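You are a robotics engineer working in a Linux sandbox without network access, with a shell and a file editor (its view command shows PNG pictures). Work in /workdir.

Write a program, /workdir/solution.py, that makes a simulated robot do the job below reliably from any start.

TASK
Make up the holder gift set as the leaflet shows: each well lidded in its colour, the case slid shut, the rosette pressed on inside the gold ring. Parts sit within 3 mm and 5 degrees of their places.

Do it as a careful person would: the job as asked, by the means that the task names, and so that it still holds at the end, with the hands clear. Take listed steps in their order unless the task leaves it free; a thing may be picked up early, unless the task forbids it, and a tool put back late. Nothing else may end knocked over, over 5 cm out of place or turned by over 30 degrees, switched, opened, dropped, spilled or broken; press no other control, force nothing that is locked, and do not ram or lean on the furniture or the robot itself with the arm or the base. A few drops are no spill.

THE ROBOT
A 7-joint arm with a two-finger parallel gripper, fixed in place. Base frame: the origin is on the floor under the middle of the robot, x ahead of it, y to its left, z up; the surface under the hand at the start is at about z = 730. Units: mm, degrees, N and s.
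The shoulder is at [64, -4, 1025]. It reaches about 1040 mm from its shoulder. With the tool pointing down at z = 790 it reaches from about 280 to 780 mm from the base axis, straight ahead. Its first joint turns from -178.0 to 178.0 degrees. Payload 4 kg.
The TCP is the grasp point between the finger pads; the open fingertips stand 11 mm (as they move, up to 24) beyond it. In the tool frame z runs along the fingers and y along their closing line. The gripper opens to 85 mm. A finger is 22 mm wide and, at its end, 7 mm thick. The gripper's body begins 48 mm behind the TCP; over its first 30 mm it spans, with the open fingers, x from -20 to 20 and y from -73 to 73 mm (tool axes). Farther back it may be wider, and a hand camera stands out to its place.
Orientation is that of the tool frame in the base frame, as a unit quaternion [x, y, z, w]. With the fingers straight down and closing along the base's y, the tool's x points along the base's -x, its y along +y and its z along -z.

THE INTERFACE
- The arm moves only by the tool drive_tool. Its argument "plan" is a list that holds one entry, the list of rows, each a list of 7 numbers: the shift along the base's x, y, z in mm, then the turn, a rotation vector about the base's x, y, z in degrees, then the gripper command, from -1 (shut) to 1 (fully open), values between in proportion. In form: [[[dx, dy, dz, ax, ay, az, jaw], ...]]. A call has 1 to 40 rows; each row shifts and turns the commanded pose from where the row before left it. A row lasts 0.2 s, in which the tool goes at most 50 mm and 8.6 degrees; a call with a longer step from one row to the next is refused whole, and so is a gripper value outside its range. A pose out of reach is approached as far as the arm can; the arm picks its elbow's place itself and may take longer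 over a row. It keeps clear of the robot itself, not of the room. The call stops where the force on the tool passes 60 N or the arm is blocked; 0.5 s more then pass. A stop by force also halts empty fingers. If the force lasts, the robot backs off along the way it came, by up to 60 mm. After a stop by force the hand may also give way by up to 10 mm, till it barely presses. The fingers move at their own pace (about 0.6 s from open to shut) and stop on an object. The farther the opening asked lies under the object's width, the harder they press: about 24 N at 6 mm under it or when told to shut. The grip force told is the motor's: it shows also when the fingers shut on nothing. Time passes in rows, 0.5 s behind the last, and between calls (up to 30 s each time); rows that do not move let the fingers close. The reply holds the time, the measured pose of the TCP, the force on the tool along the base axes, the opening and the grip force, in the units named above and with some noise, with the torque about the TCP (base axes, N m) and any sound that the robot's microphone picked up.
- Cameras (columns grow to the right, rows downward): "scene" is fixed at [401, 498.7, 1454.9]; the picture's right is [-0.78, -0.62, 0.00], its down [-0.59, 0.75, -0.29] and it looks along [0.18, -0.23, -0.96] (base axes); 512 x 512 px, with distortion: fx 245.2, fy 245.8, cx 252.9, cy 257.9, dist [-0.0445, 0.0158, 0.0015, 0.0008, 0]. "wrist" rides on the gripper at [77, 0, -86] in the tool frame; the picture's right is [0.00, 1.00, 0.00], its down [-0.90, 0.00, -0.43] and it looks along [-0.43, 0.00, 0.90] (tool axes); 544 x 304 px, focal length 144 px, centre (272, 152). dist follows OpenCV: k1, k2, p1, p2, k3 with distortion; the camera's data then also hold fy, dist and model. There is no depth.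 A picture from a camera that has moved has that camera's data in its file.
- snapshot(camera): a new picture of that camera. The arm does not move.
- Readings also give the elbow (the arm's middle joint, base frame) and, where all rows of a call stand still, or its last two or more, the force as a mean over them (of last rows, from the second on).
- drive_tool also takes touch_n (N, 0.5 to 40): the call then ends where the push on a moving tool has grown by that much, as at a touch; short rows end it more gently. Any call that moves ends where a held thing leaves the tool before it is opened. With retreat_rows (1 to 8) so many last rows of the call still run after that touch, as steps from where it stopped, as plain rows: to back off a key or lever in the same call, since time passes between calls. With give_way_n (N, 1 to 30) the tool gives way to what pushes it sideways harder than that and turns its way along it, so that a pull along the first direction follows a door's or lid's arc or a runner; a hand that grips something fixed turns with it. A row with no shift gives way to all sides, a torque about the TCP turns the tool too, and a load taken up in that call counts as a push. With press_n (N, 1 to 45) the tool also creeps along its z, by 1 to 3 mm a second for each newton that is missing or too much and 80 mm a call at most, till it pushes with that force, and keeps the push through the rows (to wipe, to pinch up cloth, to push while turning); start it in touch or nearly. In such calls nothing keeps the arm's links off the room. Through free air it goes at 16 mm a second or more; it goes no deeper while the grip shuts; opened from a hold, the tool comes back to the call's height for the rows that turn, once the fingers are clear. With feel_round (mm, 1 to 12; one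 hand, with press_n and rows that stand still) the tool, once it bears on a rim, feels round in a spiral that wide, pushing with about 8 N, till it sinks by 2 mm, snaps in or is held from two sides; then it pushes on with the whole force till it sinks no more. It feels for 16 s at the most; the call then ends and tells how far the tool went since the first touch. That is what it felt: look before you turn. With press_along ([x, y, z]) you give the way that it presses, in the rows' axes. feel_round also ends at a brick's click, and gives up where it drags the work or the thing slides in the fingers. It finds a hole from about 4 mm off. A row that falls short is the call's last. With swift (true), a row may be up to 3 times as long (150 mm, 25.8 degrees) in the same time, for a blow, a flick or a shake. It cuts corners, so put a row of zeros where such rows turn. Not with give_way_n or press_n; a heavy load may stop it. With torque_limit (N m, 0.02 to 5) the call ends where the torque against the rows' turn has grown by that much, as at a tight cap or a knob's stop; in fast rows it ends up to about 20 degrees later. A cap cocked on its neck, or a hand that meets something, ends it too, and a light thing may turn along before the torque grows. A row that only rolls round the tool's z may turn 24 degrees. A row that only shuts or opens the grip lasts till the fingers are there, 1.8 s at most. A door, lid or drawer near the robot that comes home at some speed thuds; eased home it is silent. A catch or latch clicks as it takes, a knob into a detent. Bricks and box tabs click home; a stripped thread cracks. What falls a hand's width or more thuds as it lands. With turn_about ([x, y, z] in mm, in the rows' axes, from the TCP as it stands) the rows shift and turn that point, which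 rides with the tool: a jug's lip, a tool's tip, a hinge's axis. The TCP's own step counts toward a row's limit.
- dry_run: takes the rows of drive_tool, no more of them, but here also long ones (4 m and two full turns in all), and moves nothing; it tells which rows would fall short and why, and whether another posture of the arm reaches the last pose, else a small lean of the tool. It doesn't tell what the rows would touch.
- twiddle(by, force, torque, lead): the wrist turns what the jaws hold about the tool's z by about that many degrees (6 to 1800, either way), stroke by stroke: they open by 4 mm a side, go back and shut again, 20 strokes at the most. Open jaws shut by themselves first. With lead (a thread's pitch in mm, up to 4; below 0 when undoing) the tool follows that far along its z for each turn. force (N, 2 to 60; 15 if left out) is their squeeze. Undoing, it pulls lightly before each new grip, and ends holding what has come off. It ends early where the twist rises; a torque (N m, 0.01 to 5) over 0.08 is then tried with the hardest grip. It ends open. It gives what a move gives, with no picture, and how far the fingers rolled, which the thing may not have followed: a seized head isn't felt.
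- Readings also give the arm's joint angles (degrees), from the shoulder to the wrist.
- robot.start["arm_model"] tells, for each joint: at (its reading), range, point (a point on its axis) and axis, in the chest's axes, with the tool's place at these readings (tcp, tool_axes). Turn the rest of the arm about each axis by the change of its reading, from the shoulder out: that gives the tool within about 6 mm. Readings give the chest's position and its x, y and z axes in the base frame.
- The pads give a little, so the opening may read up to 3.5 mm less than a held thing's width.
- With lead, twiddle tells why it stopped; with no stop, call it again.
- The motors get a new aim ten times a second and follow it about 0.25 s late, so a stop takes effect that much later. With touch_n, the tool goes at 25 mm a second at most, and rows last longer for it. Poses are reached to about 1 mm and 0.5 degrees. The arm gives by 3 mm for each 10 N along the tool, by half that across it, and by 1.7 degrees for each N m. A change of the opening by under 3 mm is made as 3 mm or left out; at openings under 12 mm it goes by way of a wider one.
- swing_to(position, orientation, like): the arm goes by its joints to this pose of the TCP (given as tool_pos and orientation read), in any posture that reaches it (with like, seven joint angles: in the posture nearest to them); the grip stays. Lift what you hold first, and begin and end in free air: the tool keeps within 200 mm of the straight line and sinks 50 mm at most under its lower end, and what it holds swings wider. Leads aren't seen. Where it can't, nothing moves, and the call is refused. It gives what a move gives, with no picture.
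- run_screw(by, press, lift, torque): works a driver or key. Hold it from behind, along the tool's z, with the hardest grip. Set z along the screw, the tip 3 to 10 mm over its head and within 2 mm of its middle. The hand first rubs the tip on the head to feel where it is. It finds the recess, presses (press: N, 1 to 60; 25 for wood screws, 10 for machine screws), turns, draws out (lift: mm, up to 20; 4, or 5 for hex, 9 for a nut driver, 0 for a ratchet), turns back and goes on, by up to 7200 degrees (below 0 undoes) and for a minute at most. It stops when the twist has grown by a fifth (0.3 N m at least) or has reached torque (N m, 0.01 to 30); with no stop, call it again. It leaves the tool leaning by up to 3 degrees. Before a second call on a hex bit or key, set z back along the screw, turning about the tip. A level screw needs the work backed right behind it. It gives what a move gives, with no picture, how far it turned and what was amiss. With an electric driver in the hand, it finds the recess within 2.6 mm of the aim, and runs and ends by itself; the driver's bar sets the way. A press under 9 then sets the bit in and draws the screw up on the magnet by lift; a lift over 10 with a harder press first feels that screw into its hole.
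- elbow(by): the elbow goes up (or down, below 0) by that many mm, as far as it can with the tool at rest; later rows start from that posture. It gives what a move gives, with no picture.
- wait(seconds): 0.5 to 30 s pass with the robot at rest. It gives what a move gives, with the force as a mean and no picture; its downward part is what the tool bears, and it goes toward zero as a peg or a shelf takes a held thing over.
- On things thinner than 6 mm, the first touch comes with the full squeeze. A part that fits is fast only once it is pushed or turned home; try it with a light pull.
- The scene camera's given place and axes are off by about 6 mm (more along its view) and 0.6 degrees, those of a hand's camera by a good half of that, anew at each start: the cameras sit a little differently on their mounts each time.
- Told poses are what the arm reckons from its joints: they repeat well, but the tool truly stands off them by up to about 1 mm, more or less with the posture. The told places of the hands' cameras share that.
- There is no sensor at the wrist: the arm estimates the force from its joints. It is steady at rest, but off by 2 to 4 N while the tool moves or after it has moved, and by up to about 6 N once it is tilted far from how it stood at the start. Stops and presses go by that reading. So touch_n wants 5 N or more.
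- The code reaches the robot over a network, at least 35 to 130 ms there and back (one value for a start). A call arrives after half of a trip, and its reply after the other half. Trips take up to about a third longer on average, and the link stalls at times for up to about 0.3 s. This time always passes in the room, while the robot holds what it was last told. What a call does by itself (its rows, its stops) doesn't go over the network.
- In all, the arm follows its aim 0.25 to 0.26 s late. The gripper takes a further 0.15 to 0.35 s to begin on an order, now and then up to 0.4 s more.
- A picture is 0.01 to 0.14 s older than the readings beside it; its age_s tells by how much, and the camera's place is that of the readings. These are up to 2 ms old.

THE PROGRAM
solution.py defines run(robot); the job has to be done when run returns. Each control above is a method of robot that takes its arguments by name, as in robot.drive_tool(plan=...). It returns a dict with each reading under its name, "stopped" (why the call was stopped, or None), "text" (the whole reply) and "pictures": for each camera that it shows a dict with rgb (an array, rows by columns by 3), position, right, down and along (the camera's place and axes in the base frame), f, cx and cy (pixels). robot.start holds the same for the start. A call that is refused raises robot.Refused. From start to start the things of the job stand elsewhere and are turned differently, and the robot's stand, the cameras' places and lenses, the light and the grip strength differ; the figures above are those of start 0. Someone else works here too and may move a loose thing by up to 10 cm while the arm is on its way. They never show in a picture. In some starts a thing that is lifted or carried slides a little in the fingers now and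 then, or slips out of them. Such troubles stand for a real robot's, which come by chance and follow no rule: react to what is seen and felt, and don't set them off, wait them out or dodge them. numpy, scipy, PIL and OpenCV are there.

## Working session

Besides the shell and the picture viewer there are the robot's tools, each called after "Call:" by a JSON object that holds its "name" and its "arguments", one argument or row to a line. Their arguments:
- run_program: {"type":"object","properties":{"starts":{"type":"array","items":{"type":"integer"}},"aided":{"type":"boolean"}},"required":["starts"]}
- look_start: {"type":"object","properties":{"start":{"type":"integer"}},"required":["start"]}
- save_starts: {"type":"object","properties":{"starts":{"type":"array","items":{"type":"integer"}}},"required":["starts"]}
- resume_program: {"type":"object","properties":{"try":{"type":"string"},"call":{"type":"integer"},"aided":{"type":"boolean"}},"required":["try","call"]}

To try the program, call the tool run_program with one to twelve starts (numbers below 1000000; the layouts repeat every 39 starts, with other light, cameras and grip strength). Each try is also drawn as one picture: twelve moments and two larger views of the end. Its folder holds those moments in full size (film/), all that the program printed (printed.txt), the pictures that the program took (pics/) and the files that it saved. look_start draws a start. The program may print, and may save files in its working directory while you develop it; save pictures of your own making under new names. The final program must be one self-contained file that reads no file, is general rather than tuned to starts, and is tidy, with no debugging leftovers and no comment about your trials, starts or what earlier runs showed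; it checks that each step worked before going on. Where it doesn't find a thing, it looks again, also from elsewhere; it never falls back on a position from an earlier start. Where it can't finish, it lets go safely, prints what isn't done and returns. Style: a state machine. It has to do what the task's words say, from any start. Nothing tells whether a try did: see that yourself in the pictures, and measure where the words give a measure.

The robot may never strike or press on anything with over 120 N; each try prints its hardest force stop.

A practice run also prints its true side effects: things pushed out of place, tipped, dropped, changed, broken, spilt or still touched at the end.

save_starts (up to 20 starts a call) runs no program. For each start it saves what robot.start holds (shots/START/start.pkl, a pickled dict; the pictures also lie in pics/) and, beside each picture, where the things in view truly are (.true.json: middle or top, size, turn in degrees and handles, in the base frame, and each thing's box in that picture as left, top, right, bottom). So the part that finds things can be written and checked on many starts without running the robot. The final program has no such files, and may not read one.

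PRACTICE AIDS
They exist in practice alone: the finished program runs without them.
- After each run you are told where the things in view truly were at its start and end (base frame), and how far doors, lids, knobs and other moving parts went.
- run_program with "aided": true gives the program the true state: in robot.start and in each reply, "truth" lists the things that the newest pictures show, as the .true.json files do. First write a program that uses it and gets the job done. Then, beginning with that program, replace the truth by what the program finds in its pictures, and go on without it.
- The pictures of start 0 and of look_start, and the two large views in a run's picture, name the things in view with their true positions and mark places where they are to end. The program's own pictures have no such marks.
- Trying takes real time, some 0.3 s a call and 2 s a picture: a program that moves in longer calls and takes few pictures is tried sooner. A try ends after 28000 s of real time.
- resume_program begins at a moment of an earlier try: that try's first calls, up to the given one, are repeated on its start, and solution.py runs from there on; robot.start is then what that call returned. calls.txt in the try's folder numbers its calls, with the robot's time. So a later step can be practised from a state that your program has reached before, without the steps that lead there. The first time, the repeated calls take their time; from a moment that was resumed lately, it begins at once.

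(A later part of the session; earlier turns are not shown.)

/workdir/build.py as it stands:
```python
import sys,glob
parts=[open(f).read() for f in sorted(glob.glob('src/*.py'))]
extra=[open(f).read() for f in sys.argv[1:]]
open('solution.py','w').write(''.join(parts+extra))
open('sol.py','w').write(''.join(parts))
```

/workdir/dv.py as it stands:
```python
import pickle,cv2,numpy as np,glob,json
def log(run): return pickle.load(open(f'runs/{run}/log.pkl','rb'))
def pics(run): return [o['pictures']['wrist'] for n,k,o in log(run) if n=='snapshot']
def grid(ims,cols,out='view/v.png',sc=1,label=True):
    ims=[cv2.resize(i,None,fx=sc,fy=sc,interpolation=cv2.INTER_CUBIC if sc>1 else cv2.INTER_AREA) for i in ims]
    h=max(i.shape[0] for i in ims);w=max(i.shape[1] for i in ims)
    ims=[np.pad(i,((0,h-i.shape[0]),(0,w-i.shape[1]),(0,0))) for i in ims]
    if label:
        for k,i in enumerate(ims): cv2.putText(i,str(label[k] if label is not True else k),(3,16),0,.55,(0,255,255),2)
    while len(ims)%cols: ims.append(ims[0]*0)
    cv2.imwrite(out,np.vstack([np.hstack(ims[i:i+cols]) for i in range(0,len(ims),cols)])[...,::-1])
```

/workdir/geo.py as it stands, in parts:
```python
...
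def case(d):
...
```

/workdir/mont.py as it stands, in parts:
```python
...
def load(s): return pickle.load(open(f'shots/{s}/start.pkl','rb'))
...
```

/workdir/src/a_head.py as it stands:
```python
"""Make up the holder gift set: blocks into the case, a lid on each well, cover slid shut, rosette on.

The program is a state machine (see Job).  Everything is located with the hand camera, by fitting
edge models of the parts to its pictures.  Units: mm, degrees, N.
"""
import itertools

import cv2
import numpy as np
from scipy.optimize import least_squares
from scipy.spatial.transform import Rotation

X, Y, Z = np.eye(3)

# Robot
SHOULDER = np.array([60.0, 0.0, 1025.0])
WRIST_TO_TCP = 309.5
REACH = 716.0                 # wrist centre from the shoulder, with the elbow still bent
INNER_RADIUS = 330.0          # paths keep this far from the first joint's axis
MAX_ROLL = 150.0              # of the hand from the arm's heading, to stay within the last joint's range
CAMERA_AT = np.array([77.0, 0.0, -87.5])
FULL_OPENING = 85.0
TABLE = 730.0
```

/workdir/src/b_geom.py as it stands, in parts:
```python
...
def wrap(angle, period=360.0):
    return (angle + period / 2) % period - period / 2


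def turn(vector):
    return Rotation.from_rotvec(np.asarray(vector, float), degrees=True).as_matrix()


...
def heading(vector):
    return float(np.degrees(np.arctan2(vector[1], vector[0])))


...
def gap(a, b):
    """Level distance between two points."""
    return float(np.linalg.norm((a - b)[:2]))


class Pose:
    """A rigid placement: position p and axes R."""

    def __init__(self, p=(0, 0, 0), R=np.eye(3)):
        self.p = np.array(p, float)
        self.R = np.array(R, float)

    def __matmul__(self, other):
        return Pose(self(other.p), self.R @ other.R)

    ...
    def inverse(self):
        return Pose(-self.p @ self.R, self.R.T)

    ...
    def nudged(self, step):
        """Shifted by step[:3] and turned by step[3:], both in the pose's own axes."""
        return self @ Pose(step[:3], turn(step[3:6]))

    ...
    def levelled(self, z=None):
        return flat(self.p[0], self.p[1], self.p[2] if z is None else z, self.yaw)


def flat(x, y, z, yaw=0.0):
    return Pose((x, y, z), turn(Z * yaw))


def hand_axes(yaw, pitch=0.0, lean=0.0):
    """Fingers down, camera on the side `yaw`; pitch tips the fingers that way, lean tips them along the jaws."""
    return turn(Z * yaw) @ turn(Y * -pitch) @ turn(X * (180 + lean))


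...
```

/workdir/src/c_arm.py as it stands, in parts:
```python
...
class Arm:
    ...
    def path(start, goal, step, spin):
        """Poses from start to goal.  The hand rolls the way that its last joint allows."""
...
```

```bash
cd /workdir; cat > src/d_shapes.py <<'EOF'


# ---------------------------------------------------------------- shapes

class Box:
    """A block of material, for tests of clearance and of what hides what."""

    def __init__(self, pose, half):
        self.pose, self.half = pose, np.array(half, float)

    @classmethod
    def between(cls, low, high):
        return cls(Pose(np.add(low, high) / 2), np.abs(np.subtract(high, low)) / 2)

    @classmethod
    def link(cls, start, end, thickness, width):
        """A link of the gripper between two points (y, z) of the tool frame."""
        span = np.subtract(end, start)
        pose = Pose((0, *np.add(start, end) / 2), turn(X * heading(span)))
        return cls(pose, (width / 2, np.linalg.norm(span) / 2, thickness / 2))

    def placed(self, pose):
        return type(self)(pose @ self.pose, self.half)

    def lattice(self, spacing=np.inf):
        """Points on the faces; by default the corners."""
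        axes = [np.linspace(-1, 1, 2 + int(2 * half / spacing)) for half in self.half]
        points = np.array(list(itertools.product(*axes)))
        return self.pose(points[np.abs(points).max(1) == 1] * self.half)

    def distance(self, points):
        excess = np.abs(self.pose.inverse()(points)) - self.half
        return np.linalg.norm(np.maximum(excess, 0), axis=1) + np.minimum(excess.max(1), 0)

    def hides(self, points, eye):
        local = self.pose.inverse()
        points = local(points)
        rays = local(eye) - points + 1e-9
        low, high = (0.5 - self.half - points) / rays, (self.half - 0.5 - points) / rays
        return np.maximum(np.minimum(low, high).max(1), 0) < np.minimum(np.maximum(low, high).min(1), 1)


class Drum(Box):
    """The upright cylinder inside a box."""

    def distance(self, points):
        points = self.pose.inverse()(points)
        excess = np.c_[np.hypot(points[:, 0], points[:, 1]) - self.half[0], np.abs(points[:, 2]) - self.half[2]]
        return np.linalg.norm(np.maximum(excess, 0), axis=1) + np.minimum(excess.max(1), 0)


def fingertip(opening):
    """How far the fingertips stand beyond the TCP."""
    return np.sqrt(57.0 ** 2 - (opening / 2 - 6) ** 2) - 32.7


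def fingers(opening):
    tip, inner, links = fingertip(opening), opening / 2, []
    for side in (-1, 1):
        joint = (side * (inner + 24), tip - 52)
        links += [Box.link((side * (inner + 3.75), tip), (side * (inner + 3.75), tip - 38), 7.5, 22),
                  Box.link((side * (inner + 5), tip - 38), joint, 10, 27),
                  Box.link((side * (inner + 7.7), tip - 41), (side * 12.7, -77), 12, 39),
                  Box.link(joint, (side * 60, -78), 14, 27)]
    return links


HAND_BODY = [Box.between((-20, -30, -78), (20, 30, -48)), Box.between((-38, -45, -230), (38, 45, -78)),
             Box.between((50, -21, -115), (100, 21, -75))]

# Colour weights that rise on going into a surface.
WARM, RED, GREEN, OCHRE = (1, 0, -1), (1, -1, 0), (-1, 1, 0), (0, 1, -1)
YELLOW, BRIGHT, NOT_RED = (0.5, 0.5, -1), (0.4, 0.4, 0.2), (-0.3, 1, -0.3)


class Outline:
    """Points along a thing's edges.  Across an edge, toward `inward`, the colour measure `tint` rises.

    An edge with `side` 1 or -1 counts only while the camera is, or is not, on its inward side.
    """

    FIELDS = ("point", "along", "inward", "tint", "side")

    def __init__(self, point, along, inward, tint, side=0):
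        self.point = np.array(point, float)
        self.along, self.inward, self.tint = (np.broadcast_to(v, self.point.shape) for v in (along, inward, tint))
        self.side = np.broadcast_to(side, len(self.point))

    @classmethod
    def line(cls, start, end, inward, tint, spacing=7.0, side=0):
        span = np.subtract(end, start)
        length = np.linalg.norm(span)
        steps = np.linspace(3, length - 3, 2 + int((length - 6) / spacing))
        return cls(start + np.outer(steps, span / length), span / length, inward, tint, side)

    @classmethod
    def ring(cls, centre, radius, sense, tint, count, side=0):
        """sense 1: the measure is higher inside."""
        outward = np.array([turn(Z * 360 * k / count)[:, 0] for k in range(count)])
        return cls(centre + radius * outward, np.cross(Z, outward), -sense * outward, tint, side)

    @classmethod
    def join(cls, pieces):
        return cls(*(np.concatenate([getattr(piece, field) for piece in pieces]) for field in cls.FIELDS))

    def placed(self, pose):
        return Outline(pose(self.point), self.along @ pose.R.T, self.inward @ pose.R.T, self.tint, self.side)


class Kind:
    """A sort of thing: its edges, its material, and the plain top face by which it is searched for."""

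    def __init__(self, name, face, details, solids, period, rest=0.0):
        self.name, self.solids, self.period = name, solids, period
        self.face = Outline.join(face)
        self.outline = Outline.join(face + details)
        self.rest = TABLE + rest          # height of its origin when it stands on the table


def case_kind():
    (a, b, top), face, details, solids = CASE_SIZE, [], [], []
    x, y = a - 9.0, b - 9.7
    for s in (-1, 1):
        face += [Outline.line((-a, s * b, top), (a, s * b, top), -s * Y, WARM),
                 Outline.line((-x, s * y, top), (a, s * y, top), s * Y, OCHRE)]
        details.append(Outline.line((a, s * b, top), (a, s * y, top), -X, WARM))
        solids.append(Box.between((-a, s * y, 0), (a, s * b, top)))
        for centre, (z, side) in itertools.product(POCKETS, ((FELT, -1), (FLOOR, 1))):
            details += [Outline.line((centre + s * 23.6, -47.3, z), (centre + s * 23.6, 47.3, z), -s * X, NOT_RED, 9, side),
                        Outline.line((centre - 23.6, s * 47.3, z), (centre + 23.6, s * 47.3, z), -s * Y, NOT_RED, 9, side)]
    for s, z, edges in ((-1, top, face), (1, SILL, details)):
        edges += [Outline.line((s * a, -y, z), (s * a, y, z), -s * X, WARM, 5),
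                  Outline.line((s * x, -y, z), (s * x, y, z), s * X, OCHRE, 5)]
        solids.append(Box.between((s * x, -y, 0), (s * a, y, z)))
    return Kind("case", face, details, solids, 360)


def block_kind():
    (a, b, top), face = BLOCK_SIZE, []
    for s in (-1, 1):
        face += [Outline.line((-a, s * b, top), (a, s * b, top), -s * Y, BRIGHT),
                 Outline.line((s * a, -b, top), (s * a, b, top), -s * X, BRIGHT),
                 Outline.ring((s * WELL, 0, top), 19.5, -1, BRIGHT, 24)]
    return Kind("block", face, [], [Box.between((-a, -b, 0), (a, b, top))], 180)


def lid_kind(name, tint):
    face = [Outline.ring((0, 0, DISC), 21, 1, tint, 40, side=1), Outline.ring((0, 0, PLUG), 21, 1, tint, 40, side=-1)]
    solids = [Drum.between((-7, -7, DISC), (7, 7, KNOB)), Drum.between((-21, -21, 0), (21, 21, DISC))]
    return Kind(name, face, [], solids, 0)


def cover_kind():
    (front, back), b, (lip, lip_b, lip_top) = COVER_ENDS, 59.7, LIP
    face = [Outline.line((front, 5 - b, 0), (front, b - 5, 0), X, WARM, 5),
            Outline.line((lip, -lip_b, lip_top), (lip, lip_b, lip_top), X, RED),
            Outline.line((back, -lip_b, lip_top), (back, lip_b, lip_top), -X, RED)]
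    details = []
    for s in (-1, 1):
        face.append(Outline.line((front + 6, s * b, 0), (back, s * b, 0), -s * Y, WARM))
        details.append(Outline.line((lip, s * lip_b, lip_top), (back, s * lip_b, lip_top), -s * Y, RED, 3))
    petal = Outline([(6.5, -2, 0), (6.5, 2, 0)], X, [-Y, Y], WARM)
    for x, y, yaw in itertools.product((-88, -66, -44, 44, 66, 88), (-33, -11, 11, 33), (45, 135, 225, 315)):
        details.append(petal.placed(flat(x, y, 0, yaw)))
    solids = [Box.between((lip, -lip_b, 0), (back, lip_b, lip_top)), Box.between((front, -b, -PLATE), (back, b, 0))]
    return Kind("cover", face, details, solids, 360, rest=16.0)


def rosette_kind():
    face = [Outline.ring((0, 0, 7), 20, 1, WARM, 32)]
    return Kind("rosette", face, [], [Drum.between((-22, -22, 0), (22, 22, ROSETTE_TOP))], 0)


CASE, BLOCK, COVER, ROSETTE = case_kind(), block_kind(), cover_kind(), rosette_kind()
LIDS = {"red": lid_kind("red lid", RED), "yellow": lid_kind("yellow lid", YELLOW), "green": lid_kind("green lid", GREEN)}


class Thing:
    def __init__(self, kind, pose, score=1.0):
        self.kind, self.pose, self.score = kind, pose, score

    @property
    def solids(self):
        return [solid.placed(self.pose) for solid in self.kind.solids]
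EOF
cat > src/e_sight.py <<'EOF'


# ---------------------------------------------------------------- sight

class Eye:
    """What has been learnt about the hand camera: how it sits on its mount, and the table's colour."""

    def __init__(self):
        self.mount = np.zeros(6)
        self.grey = None


class View:
    """One picture of the hand camera, in units of the table's colour."""

    def __init__(self, picture, eye, opening):
        axes = np.array([picture["right"], picture["down"], picture["along"]], float).T
        self.told = Pose(picture["position"], Rotation.from_matrix(axes).as_matrix())
        self.hand = self.told @ CAMERA.inverse()
        self.eye, self.f = eye, picture["f"]
        self.centre = np.array([picture["cx"], picture["cy"]]) - 0.5
        self.clear = np.zeros(picture["rgb"].shape[:2], np.uint8)
        self.clear[3:-36, 3:-3] = 1
        for link in fingers(opening):
            self.block_out(link.placed(self.hand), 5)
        rgb = picture["rgb"].astype(np.float32)
        self.image = rgb / (self.table_colour(rgb) if eye.grey is None else eye.grey)

    @property
    def camera(self):
        return self.told.nudged(self.eye.mount)

    def table_colour(self, rgb):
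        """The commonest plain colour on the upper half of the picture."""
        pixels = rgb[:len(rgb) // 2:3, ::3].reshape(-1, 3)
        colour = np.median(pixels, axis=0)
        for spread in (0.3, 0.2, 0.12):
            near = np.abs(pixels / np.maximum(colour, 1) - 1).max(1) < spread
            colour = np.median(pixels[near], axis=0) if near.any() else colour
        return np.maximum(colour, 1)

    def pixels(self, local):
        """Where points given in the camera's frame show."""
        return self.f * local[..., :2] / np.maximum(local[..., 2:], 1.0) + self.centre

    def project(self, points):
        return self.pixels(self.camera.inverse()(points))

    def block_out(self, solid, margin):
        corners = self.camera.inverse()(solid.lattice(10))
        corners = corners[corners[:, 2] > 15]
        if len(corners):
            hull = cv2.convexHull(self.pixels(corners).round().astype(np.int32))
            cv2.fillConvexPoly(self.clear, hull, 0)
            cv2.polylines(self.clear, [hull], True, 0, 2 * margin)

    def shows(self, pixels):
        size = np.array(self.clear.shape[::-1]) - 1
        columns, rows = np.moveaxis(np.clip(pixels.round(), 0, size).astype(int), -1, 0)
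        return self.clear[rows, columns] > 0

    def sample(self, pixels):
        pixels = np.clip(pixels, -9, 9999).astype(np.float32)
        return cv2.remap(self.image, pixels[..., 0], pixels[..., 1], cv2.INTER_CUBIC, borderMode=cv2.BORDER_REPLICATE)

    def sees(self, points, blockers=()):
        seen = self.shows(self.project(points))
        for solid in blockers:
            seen &= ~solid.hides(points, self.camera.p)
        return seen

    def plan(self, frame, radius, cell):
        """The picture laid onto the plane z = 0 of a frame (rows along y), and where it holds."""
        steps = np.arange(-int(radius / cell), int(radius / cell) + 1) * cell
        pixels = self.project(frame(np.stack([*np.meshgrid(steps, steps), np.zeros((len(steps),) * 2)], -1)))
        return self.sample(pixels), self.shows(pixels), steps

    def edges(self, outline, local, solids, reach):
        """Look for the outline's edges, within `reach` pixels of where the pose `local` (camera frame) puts them.

        Gives the points' numbers, the pixels found, the directions across, and how many points were in view.
        """
        eye = local.inverse().p
        points = local(outline.point)
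        pixels = self.pixels(points)
        along, inward = (self.pixels(points + 0.2 * way @ local.R.T) - pixels for way in (outline.along, outline.inward))
        along /= np.linalg.norm(along, axis=1, keepdims=True) + 1e-9
        across = along[:, ::-1] * (-1, 1)
        width = (inward * across).sum(1)
        across *= np.sign(width)[:, None]
        seen = (points[:, 2] > 20) & self.shows(pixels) & (np.abs(width) > 0.03)
        seen &= outline.side * ((eye - outline.point) * outline.inward).sum(1) >= 0
        for solid in solids:
            seen &= ~solid.hides(outline.point, eye)

        steps = np.arange(-reach - 1.5, reach + 1.6, 0.5)
        line = pixels[:, None] + steps[:, None] * across[:, None]
        profile = sum(self.sample(line + k * along[:, None]) for k in (-1, 0, 1)) / 3
        profile = (profile * outline.tint[:, None]).sum(2)
        slope = (profile[:, 4:] + profile[:, 3:-1] - profile[:, 1:-3] - profile[:, :-4]) / 3
        before, peak, after, steps = slope[:, :-2], slope[:, 1:-1], slope[:, 2:], steps[3:-3]
        merit = np.where((peak >= before) & (peak > after) & (peak > 0.04), peak * np.exp(-0.8 * (steps / reach) ** 2), 0)
        numbers = np.flatnonzero(seen & (merit.max(1) > 0))
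        best = numbers, merit[numbers].argmax(1)
        offset = steps[best[1]] + 0.25 * (before[best] - after[best]) / (before[best] + after[best] - 2 * peak[best])
        return numbers, pixels[numbers] + offset[:, None] * across[numbers], across[numbers], int(seen.sum())


def fit_edges(views, outline, solids, place, spread, reaches):
    """Find x such that the outline, at place(x, k) in the camera frame of view k, lies on the pictures' edges.

    `spread` tells how far each entry of x may be from zero.  Also gives the share of edge points that agree.
    """
    spread = np.array(spread, float)
    free = np.flatnonzero(spread)
    x = np.zeros(len(spread))

    def misses(x):
        return np.concatenate([((view.pixels(place(x, k)(outline.point[numbers])) - pixels) * across).sum(1)
                               for k, (view, (numbers, pixels, across, _)) in enumerate(zip(views, found))])

    for reach in reaches:
        found = [view.edges(outline, place(x, k), solids, reach) for k, view in enumerate(views)]
        miss = misses(x)
        if len(miss) < 10:
            return x, 0.0
        slopes = np.array([misses(x + 0.01 * np.eye(len(x))[k]) - miss for k in free]).T / 0.01
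        prior, step = 0.5 / spread[free] ** 2, np.zeros(len(free))
        for tolerance in (0.6 * reach, 0.3 * reach, 0.2 * reach, 0.2 * reach):
            weighted = slopes.T / (1 + ((miss + slopes @ step) / tolerance) ** 2)
            step = -np.linalg.solve(weighted @ slopes + np.diag(prior), weighted @ miss + prior * x[free])
        x[free] += step
    in_view = sum(count for *_, count in found)
    return x, float((np.abs(misses(x)) < 0.8).sum() / max(in_view, 0.25 * len(outline.point)))


def refine(thing, views, spread, reaches=(4, 3, 2, 2), blockers=(), outline=None):
    """The thing with its pose fitted to the views."""
    cameras = [view.camera.inverse() for view in views]
    solids = thing.kind.solids + [solid.placed(thing.pose.inverse()) for solid in blockers]
    x, score = fit_edges(views, outline or thing.kind.outline, solids,
                         lambda x, k: cameras[k] @ thing.pose.nudged(x), spread, reaches)
    return Thing(thing.kind, thing.pose.nudged(x), score)


def calibrate(case, views):
    """Fit the camera's mount and the case together, to views from different sides."""
    def place(x, k):
        sway = np.r_[x[12 + 3 * k:15 + 3 * k], 0, 0, 0]
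        return views[k].told.nudged(x[6:12] + sway).inverse() @ case.pose.nudged(x[:6])

    spread = [15, 15, 0, 0, 0, 3] + [3.0] * 3 + [0.4] * 3 + [0.4] * 3 * len(views)
    x, score = fit_edges(views, CASE.outline, CASE.solids, place, spread, (9, 7, 5, 4, 3, 2, 2, 2))
    return Thing(CASE, case.pose.nudged(x[:6]), score), x[6:12]


def search(view, kind, centre, radius, base, cell, count, least):
    """Level poses, with the origin at height `base`, at which the kind's top face shows best."""
    face = kind.face
    top = np.median(face.point[:, 2])
    frame = flat(centre[0], centre[1], base + top)
    size = int(np.linalg.norm(face.point[:, :2], axis=1).max() / cell) + 2
    image, clear, steps = view.plan(frame, radius + size * cell, cell)
    tints, groups = np.unique(face.tint, axis=0, return_inverse=True)
    slopes = []
    for tint in tints:
        measure = cv2.GaussianBlur(image @ tint.astype(np.float32), (0, 0), 0.9)
        slope = np.array(np.gradient(measure))[::-1]
        slopes.append(slope * clear / np.maximum(np.linalg.norm(slope, axis=0), 0.04))

    yaws = np.arange(0, kind.period or 1, max(4.0, 100.0 / size))
    scores = np.zeros((len(yaws), *clear.shape), np.float32)
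    for score, yaw in zip(scores, yaws):
        turned = face.placed(flat(0, 0, 0, yaw))
        columns, rows = (turned.point[:, :2] / cell).round().astype(int).T + size
        for group, axis in itertools.product(range(len(tints)), range(2)):
            kernel = np.zeros((2 * size + 1,) * 2, np.float32)
            np.add.at(kernel, (rows, columns), turned.inward[:, axis] * (groups.ravel() == group) / len(rows))
            score += cv2.filter2D(slopes[group][axis], -1, kernel, borderType=cv2.BORDER_CONSTANT)

    best = scores.max(0) * (np.hypot(*np.meshgrid(steps, steps)) <= radius)
    rows, columns = np.nonzero((best > least) & (best == cv2.dilate(best, np.ones((7, 7)))))
    order = np.argsort(-best[rows, columns])[:count]
    return [Thing(kind, flat(*frame((steps[c], steps[r], -top)), yaws[scores[:, r, c].argmax()]), best[r, c])
            for r, c in zip(rows[order], columns[order])]
EOF
python3 - <<'EOF'
s=open('/workdir/src/a_head.py').read()
s=s.replace("from scipy.optimize import least_squares\n","")
s=s.replace("CAMERA_AT = np.array([77.0, 0.0, -87.5])\n","")
s=s.replace("TABLE = 730.0\n","""TABLE = 730.0

# The set.  The case's x points to its open end; the cover's x points to its lip, from the middle of the gold ring.
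CASE_SIZE = (122.0, 65.1, 73.0)           # half length, half width, height
SILL, FELT, FLOOR = 61.6, 12.5, 7.5       # heights of the open end's wall, the insert and the pockets' floor
POCKETS = (-70.1, 0.0, 70.1)
BLOCK_SIZE = (45.9, 22.4, 32.6)
WELL = 21.5                               # from the block's middle
PLUG, DISC, KNOB = 6.5, 9.5, 25.6         # heights on a knobbed lid
COVER_ENDS, PLATE = (-112.5, 121.7), 4.0
LIP = (110.1, 53.7, 15.1)                 # inner face, half length, height
ROSETTE_TOP = 21.0
""")
open('/workdir/src/a_head.py','w').write(s)
s=open('/workdir/src/b_geom.py').read()
s=s.replace('''def hand_axes(''','''CAMERA = Pose((77.0, 0.0, -87.7), turn(Y * -25.5) @ turn(Z * 90))     # in the tool frame


def hand_axes(''')
open('/workdir/src/b_geom.py','w').write(s)
EOF
python3 build.py
cat > t1.py <<'EOF'
from sol import *
from dv import *
import time
RUNS=['007_start%d'%s for s in (17,18,35,36,29,33,4,11)]
def truth(run):
    T={}
    for n,k,o in log(run):
        if n=='snapshot': last=o.get('truth',[]); yield o['pictures']['wrist'],last
if __name__=='__main__':
  ims=[]
  for run in RUNS:
    eye=Eye(); P=list(truth(run)); v=View(P[0][0],eye,85)
    ct=[t for t in P[0][1] if t['name'].startswith('pres')][0]
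    t0=time.time()
    c=search(v,CASE,v.camera.p,450,TABLE,3.0,4,0.2)
    print(run,ct['centre'],v.table_colour(P[0][0]['rgb'].astype(np.float32)),round(time.time()-t0,2))
    out=[]
    for t in c:
        for fl in (0,180):
            r=refine(Thing(CASE,t.pose@flat(0,0,0,fl)),[v],(15,15,8,0,0,5),(5,4,3,2,2)); out.append(r)
            print('   ',round(float(t.score),2),r.pose.p.round(1),round(r.pose.yaw,1),round(r.score,2))
    b=max(out,key=lambda r:r.score)
    vs=[View(p,eye,85) for p,_ in P[1:5]]
    t0=time.time();case,m=calibrate(Thing(CASE,b.pose.levelled(TABLE)),vs)
    print('  cal',case.pose.p.round(2),round(case.pose.yaw,2),round(case.score,2),m.round(2),round(time.time()-t0,2))
    eye.mount=m; v=View(P[4][0],eye,85); im=v.image*100; im[v.clear==0]*=(1,1,2.); ims.append(np.clip(im+30,0,255).astype(np.uint8))
  grid(ims[:4],2)
EOF
python3 t1.py
```

```text
007_start17 [631.0, 250.0, 766.0] [137. 134. 132.] 2.31
    0.91 [631.  248.2 735.8] -45.0 0.93
    0.91 [631.1 248.1 735.7] 135.0 0.78
    0.65 [666.4 212.7 736.3] -45.0 0.38
    0.65 [668.5 210.6 736.3] 135.1 0.39
    0.63 [594.  284.9 736.6] 135.0 0.38
    0.63 [599.6 279.3 736.7] -45.0 0.4
    0.53 [581.  298.2 736. ] 135.0 0.51
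    0.53 [581.  297.9 736.4] -45.0 0.47
  cal [631.82 249.51 730.  ] -45.01 0.85 [-2.36 -3.2   6.04 -0.08  0.25  0.13] 0.13
007_start18 [631.0, 320.0, 766.0] [141. 141. 136.] 2.25
    0.8 [631.3 319.7 733.5] -45.2 0.63
    0.8 [636.1 324.3 722.3] 134.7 0.38
    0.58 [680.1 270.2 733.8] -45.3 0.39
    0.58 [680.7 270.  733.5] 134.8 0.4
    0.57 [650.9 300.1 733.3] 134.7 0.22
    0.57 [656.  294.9 733.5] -45.3 0.21
    0.53 [591.3 342.4 754.1] 134.8 0.19
    0.53 [595.5 338.1 754.3] -45.2 0.22
  cal [631.8  321.36 730.  ] -45.0 0.72 [-0.48 -1.97  3.04  0.01 -0.02 -0.12] 0.12
007_start35 [667.0, 285.0, 766.0] [160. 143. 132.] 2.25
    0.86 [666.1 282.4 726.6] -45.0 0.68
    0.86 [665.6 282.2 727.6] 134.9 0.61
    0.61 [714.9 232.9 727.6] -45.0 0.38
    0.61 [714.8 232.9 727.8] 135.0 0.39
    0.59 [689.1 257.9 728.6] -45.0 0.27
    0.59 [689.1 257.9 728.7] 135.0 0.28
    0.59 [633.  313.8 729.1] -45.0 0.28
    0.59 [633.6 312.6 729.9] 135.0 0.32
  cal [666.1  284.53 730.  ] -45.01 0.78 [-1.73  0.72 -4.86 -0.04 -0.01 -0.07] 0.15
007_start36 [631.0, 391.0, 766.0] [152. 154. 142.] 2.26
    0.53 [632.8 393.9 729.9] -44.9 0.64
    0.53 [633.2 395.3 727.9] 134.9 0.45
    0.41 [715.  162.9 724.1] 139.4 0.19
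    0.41 [717.4 163.1 721.4] -41.3 0.17
    0.4 [804.9 242.6 729.5] -41.4 0.32
    0.4 [811.7 238.5 725.5] 138.6 0.34
    0.36 [740.8 137.3 731.9] -41.4 0.2
    0.36 [760.2 131.1 710.1] 138.7 0.21
  cal [631.87 392.07 730.  ] -44.95 0.76 [ 0.34 -0.03 -0.51 -0.34  0.15 -0.02] 0.16
007_start29 [667.0, 356.0, 766.0] [162. 170. 169.] 2.28
    0.57 [663.5 356.  729.2] -45.0 0.8
    0.57 [663.1 356.3 729.6] 135.0 0.68
    0.38 [689.3 150.6 737.2] 133.0 0.14
    0.38 [690.7 149.3 736.1] -47.2 0.11
    0.36 [756.   85.5 735.9] 138.3 0.14
    0.36 [760.2  82.3 734.5] -41.6 0.17
    0.35 [677.6 162.7 738.1] 133.1 0.13
    0.35 [674.5 164.9 742.8] -46.2 0.15
  cal [665.86 356.6  730.  ] -45.0 0.85 [ 0.45 -1.42  0.65  0.18  0.19  0.  ] 0.14
007_start33 [596.0, 214.0, 766.0] [129. 131. 125.] 2.46
    0.92 [593.1 217.2 739.1] -45.2 0.78
    0.92 [593.2 217.1 738.9] 134.8 0.67
    0.72 [563.5 246.8 739.5] 134.9 0.32
    0.72 [562.3 248.1 739.5] -45.1 0.31
    0.7 [629.6 180.6 738.8] -45.2 0.31
    0.7 [631.5 178.6 738.9] 134.8 0.31
    0.6 [524.8 285.8 738.3] 135.1 0.27
    0.6 [525.4 285.  738.9] -44.9 0.22
  cal [596.41 214.32 730.  ] -45.05 0.78 [ 3.31 -1.8   9.4   0.09  0.15 -0.1 ] 0.14
007_start4 [490.0, 320.0, 766.0] [161. 163. 147.] 2.3
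    0.9 [487.8 322.6 730.5] 134.8 0.52
    0.9 [488.  322.2 731.6] -45.2 0.66
    0.69 [503.3 306.8 731.7] -45.3 0.29
    0.69 [500.5 309.6 731.8] 134.7 0.31
    0.67 [476.4 333.9 731.7] 134.8 0.27
    0.67 [478.7 331.6 731.7] -45.2 0.29
    0.62 [438.5 372.1 731.1] 134.9 0.38
    0.62 [438.6 372.1 730.8] -45.2 0.42
  cal [490.73 319.44 730.  ] -45.2 0.78 [ 3.86 -1.31  1.79 -0.09  0.    0.03] 0.14
007_start11 [631.0, 250.0, 766.0] [150. 149. 148.] 2.39
    0.91 [633.1 248.7 726.6] -45.0 0.9
    0.91 [633.2 248.7 726.4] 135.0 0.79
    0.64 [682.5 199.3 726.5] -45.0 0.48
    0.64 [682.6 199.2 726.3] 135.0 0.48
    0.62 [597.4 284.4 726.8] 135.0 0.34
    0.62 [583.3 298.5 726.9] -45.1 0.47
    0.55 [565.7 316.8 725.4] 134.8 0.35
    0.55 [568.  313.6 727.3] -45.0 0.35
  cal [631.86 249.26 730.  ] -45.01 0.84 [-0.12  1.28 -3.42  0.02 -0.14 -0.13] 0.13
```

View /workdir/view/v.png

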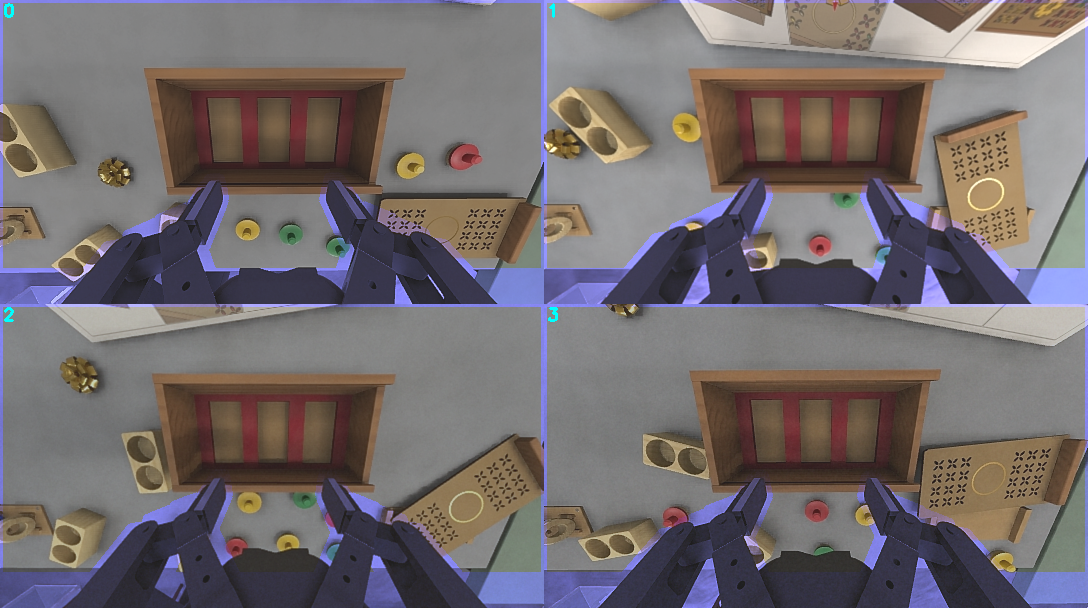

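```bash
cd /workdir; python3 - <<'EOF'
s=open('/workdir/src/e_sight.py').read()
s=s.replace("""        self.clear[3:-36, 3:-3] = 1
        for link in fingers(opening):""","""        self.clear[3:-30, 3:-3] = 1
        for link in fingers(opening) + HAND_BODY[:1]:""")
open('/workdir/src/e_sight.py','w').write(s)
EOF
python3 build.py
cat > t2.py <<'EOF'
from t1 import *
import pickle,os
def prep(run):
    f=f'runs/{run}/cal.pkl'
    P=list(truth(run))
    eye=Eye()
    if not os.path.exists(f):
        v=View(P[0][0],eye,85); eye.grey=v.table_colour(P[0][0]['rgb'].astype(np.float32))
        ct=[t for t in P[0][1] if t['name'].startswith('pres')][0]
        case,m=calibrate(Thing(CASE,flat(*ct['centre'][:2],730,-45)),[View(p,eye,85) for p,_ in P[1:5]])
        pickle.dump((eye.grey,m,case.pose.p,case.pose.R),open(f,'wb'))
    eye.grey,eye.mount,p,R=pickle.load(open(f,'rb'))
    return eye,Thing(CASE,Pose(p,R)),[(View(p,eye,85),t) for p,t in P]
def near(T,name,p):
    c=[(gap(np.array(t['centre']),p),i) for i,t in enumerate(T) if name in t['name']]
    if not c: return 999,None
    d,i=min(c); return d,T[i]
if __name__=='__main__':
  import sys
  which=sys.argv[1]
  good=[];bad=[];t0=time.time()
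  for run in RUNS:
    eye,case,VS=prep(run)
    allT=[t for _,T in VS for t in T]
    for k,(v,T) in enumerate(VS):
        if which=='block':
            for c in search(v,BLOCK,v.camera.p,420,TABLE,2.0,8,0.3):
                r=refine(c,[v],(5,5,0,0,0,5),(3,2,2),case.solids); d,t=near(allT,'block',r.pose.p)
                (good if d<5 else bad).append((c.score,r.score,d,wrap(r.pose.yaw-t['yaw'],180),gap(v.camera.p,r.pose.p),int(run[9:]),k))
        if which=='cover':
            for c in search(v,COVER,v.camera.p,450,COVER.rest,4.0,3,0.25):
                r=refine(c,[v],(15,15,10,5,5,5),(7,5,4,3),case.solids,COVER.face)
                r=refine(r,[v],(5,5,5,3,3,2),(3,2,2),case.solids)
                d,t=near(allT,'slid',r.pose((4.6,0,0)))
                (good if d<8 and abs(wrap(r.pose.yaw-t['yaw']))<10 else bad).append((c.score,r.score,d,wrap(r.pose.yaw-t['yaw']),gap(v.camera.p,r.pose.p),int(run[9:]),k,r.pose.tilt,t['tilt'],r.pose.p[2]))
        if which=='lid':
          for K in LIDS.values():
            for c in search(v,K,v.camera.p,420,TABLE,2.0,6,0.4):
                r=refine(c,[v],(5,5,0,0,0,0),(3,2,2),case.solids); d,t=near(allT,'knob',r.pose.p)
                (good if d<5 else bad).append((c.score,r.score,d,list(LIDS.values()).index(K),gap(v.camera.p,r.pose.p),int(run[9:]),k))
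  np.set_printoptions(suppress=True,linewidth=150)
  g=np.array(good);b=np.array(bad);print(len(g),len(b),time.time()-t0)
  print(np.percentile(g,[0,5,25,50,75,95,100],axis=0).round(2)); print(b[np.argsort(-b[:,1]-b[:,0])[:14]].round(2))
  if which=='cover': print(g.round(2))
EOF
python3 t2.py block & python3 t2.py cover > /tmp/c.txt; wait; cat /tmp/c.txt; python3 t2.py lid
```

```text
95 538 69.98693680763245
[[  0.31   0.88   0.08  -0.91  19.38   4.     0.  ]
 [  0.45   0.97   0.28  -0.49  78.54   4.     0.  ]
 [  0.76   1.     0.65  -0.27 167.72  17.     1.  ]
 [  0.94   1.     1.09  -0.04 212.85  29.     3.  ]
 [  0.97   1.     1.5    0.14 344.03  35.     6.  ]
 [  0.98   1.     2.42   0.54 393.9   36.     7.  ]
 [  0.99   1.     2.9    0.97 406.53  36.     8.  ]]
[[  0.45   0.84  41.91  -0.74 238.83  35.     2.  ]
 [  0.57   0.71  41.78  -0.39 155.5   36.     7.  ]
 [  0.54   0.72  42.09   1.19 331.96  36.     7.  ]
 [  0.54   0.71  41.96   2.47 333.8   36.     1.  ]
 [  0.5    0.75  41.16   1.13 166.46  36.     4.  ]
 [  0.55   0.7   44.37   0.92 186.37  29.     7.  ]
 [  0.54   0.7   40.94   1.06 357.74  36.     4.  ]
 [  0.61   0.63  41.96  -3.68 263.81  36.     0.  ]
 [  0.55   0.69  41.86  -0.68 154.81  36.     1.  ]
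 [  0.41   0.82  42.49  -5.41 137.22   4.     6.  ]
 [  0.44   0.79  25.13  75.84 213.29  35.     2.  ]
 [  0.63   0.6   42.73   2.68 150.81  17.     0.  ]
 [  0.52   0.7   44.68  -0.33 322.89  18.     4.  ]
 [  0.58   0.64  41.96   6.39 148.4   36.     6.  ]]
20 220 110.36689400672913
[[  0.5    0.29   0.27  -0.65  65.36   4.     0.     0.12   0.   740.62]
 [  0.63   0.34   0.45  -0.55  75.71   4.     0.     2.33   0.   740.89]
 [  0.66   0.4    1.08  -0.19 282.13  18.     1.     3.33   3.   741.43]
 [  0.7    0.79   1.55   0.04 306.66  23.5    4.     3.61   4.   741.99]
 [  0.77   0.9    1.94   0.24 367.83  35.25   7.     4.83   5.   746.12]
 [  0.91   0.96   3.94   0.5  398.04  36.     8.     7.05   7.   750.19]
 [  0.95   0.97   7.67   0.5  433.8   36.     8.     7.98   7.   750.29]]
[[  0.65   0.6   21.49  -0.04 339.22  17.     1.     0.41   0.   746.97]
 [  0.6    0.59  21.29  -0.12 337.43  17.     7.     0.58   0.   748.07]
 [  0.65   0.44   8.23 179.42 399.36   4.     1.     3.5    5.   749.76]
 [  0.7    0.38  10.49  -0.29 331.3   35.     7.     4.83   5.   752.73]
 [  0.8    0.27 356.53  -1.97 372.52   4.     6.     2.22   5.   746.36]
 [  0.77   0.29 259.73 176.69 348.43  36.     6.     5.62   4.   759.56]
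 [  0.76   0.3  329.91  -2.19 265.08  36.     6.     7.52   4.   763.08]
 [  0.83   0.23 379.55 -10.85 126.56  33.     0.    12.1    0.   757.25]
 [  0.78   0.27 294.67 140.21 377.02  35.     6.     1.91   5.   746.52]
 [  0.79   0.26 430.79 177.44 278.2    4.     6.     3.68   5.   744.57]
 [  0.8    0.23 290.65 147.63 376.64  11.     6.     1.95   7.   745.97]
 [  0.77   0.26 391.73 -30.37 262.69  11.     6.     8.51   7.   769.77]
 [  0.79   0.24 397.96 -10.84 265.1   33.     6.     7.06   0.   761.84]
 [  0.76   0.26 307.39 165.04 375.01  33.     6.     2.87   0.   745.37]]
[[  0.7    0.96   1.21  -0.05 433.8   17.     0.     0.12   0.   747.07]
 [  0.95   0.57   0.27   0.5  364.98  18.     0.     3.12   3.   741.07]
 [  0.82   0.87   1.56   0.44 287.96  18.     1.     3.18   3.   742.49]
 [  0.5    0.37   0.46   0.5  308.87  18.     3.     3.37   3.   740.9 ]
 [  0.75   0.97   1.12   0.4  304.46  18.     4.     3.21   3.   742.1 ]
 [  0.8    0.53   0.97   0.21 286.9   18.     7.     3.43   3.   741.53]
 [  0.64   0.4    0.63  -0.02 101.45  18.     8.     4.2    3.   745.81]
 [  0.71   0.39   7.67  -0.65 336.19  35.     1.     5.49   5.   750.05]
 [  0.86   0.92   1.82   0.04 328.96  36.     0.     3.4    4.   740.62]
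 [  0.76   0.91   2.31   0.06 282.67  36.     1.     3.63   4.   741.97]
 [  0.67   0.89   3.23   0.05 292.17  36.     4.     3.7    4.   742.37]
 [  0.77   0.91   2.34   0.1  280.52  36.     7.     3.57   4.   741.91]
 [  0.67   0.89   1.72   0.06  76.26  36.     8.     3.59   4.   742.02]
 [  0.66   0.86   1.82  -0.49 376.39  29.     1.     6.91   7.   741.19]
 [  0.7    0.8    1.8   -0.54 376.65  29.     7.     7.01   7.   741.5 ]
 [  0.66   0.78   0.98  -0.53  65.36  29.     8.     7.98   7.   741.11]
 [  0.63   0.29   3.75   0.31 171.42  33.     8.     2.44   0.   749.06]
 [  0.91   0.38   1.24  -0.09 391.81   4.     0.     4.6    5.   750.18]
 [  0.66   0.35   1.54  -0.09 396.16   4.     7.     4.51   5.   750.29]
 [  0.63   0.54   1.11  -0.5  342.7   11.     7.     6.7    7.   741.95]]
454 891 13.421546459197998
[[  0.47   0.     0.08   0.    43.23   4.     0.  ]
 [  0.6    0.55   0.27   0.    79.     4.     0.  ]
 [  0.86   0.85   0.73   0.   126.43  17.     1.  ]
 [  1.     1.     1.08   1.   176.58  23.5    3.  ]
 [  1.     1.     1.52   1.   231.93  33.     6.  ]
 [  1.     1.     2.59   2.   364.48  36.     8.  ]
 [  1.     1.     4.92   2.   423.06  36.     9.  ]]
[[  0.93   1.   199.06   1.   388.3   18.     7.  ]
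 [  0.95   0.96 136.29   1.   199.88  29.     0.  ]
 [  0.91   1.   135.72   1.   282.25  29.     2.  ]
 [  0.92   0.96 134.13   1.   251.1    4.     0.  ]
 [  0.96   0.92 198.73   1.   316.13  18.     0.  ]
 [  0.94   0.93  85.84   1.   148.52  11.     0.  ]
 [  0.91   0.96 134.35   1.   245.01   4.     7.  ]
 [  0.94   0.92  86.09   1.   277.51  11.     7.  ]
 [  0.91   0.93 321.24   1.   195.85  36.     6.  ]
 [  0.88   0.95 199.04   1.   387.84  18.     1.  ]
 [  0.93   0.88 135.92   1.   235.39  29.     7.  ]
 [  0.97   0.85 342.65   1.   275.94  35.     7.  ]
 [  0.97   0.84 373.85   1.   276.87  36.     7.  ]
 [  0.95   0.86 230.42   1.   112.89  17.     0.  ]]
```

```bash
cd /workdir; cat > t3.py <<'EOF'
from t2 import *
def draw(v,things,sc=2,crop=None):
    im=cv2.resize(np.clip(v.image*130,0,255).astype(np.uint8),None,fx=sc,fy=sc,interpolation=cv2.INTER_CUBIC)
    for t in things:
        P=t.pose(t.kind.outline.point); ok=v.sees(P,t.solids)
        for q in v.project(P[ok]): cv2.circle(im,tuple(((q+.5)*sc-.5).round().astype(int)),0 if sc<3 else 1,(0,255,255),-1)
    if crop is not None:
        c=(v.project(crop[0])*sc).astype(int); w,h=crop[1:]
        a=int(np.clip(c[0]-w//2,0,im.shape[1]-w));b=int(np.clip(c[1]-h//2,0,im.shape[0]-h)); im=im[b:b+h,a:a+w]
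    return np.ascontiguousarray(im)
if __name__=='__main__':
  ims=[]
  for run in RUNS:
    eye,case,VS=prep(run)
    t=near([t for _,T in VS for t in T],'slid',case.pose.p)[1]
    for k in (0,7,8): ims.append(draw(VS[k][0],[],2,(np.array(t['centre']),270,270)))
  grid(ims,6)
EOF
python3 t3.py
```

```text
(no output)
```

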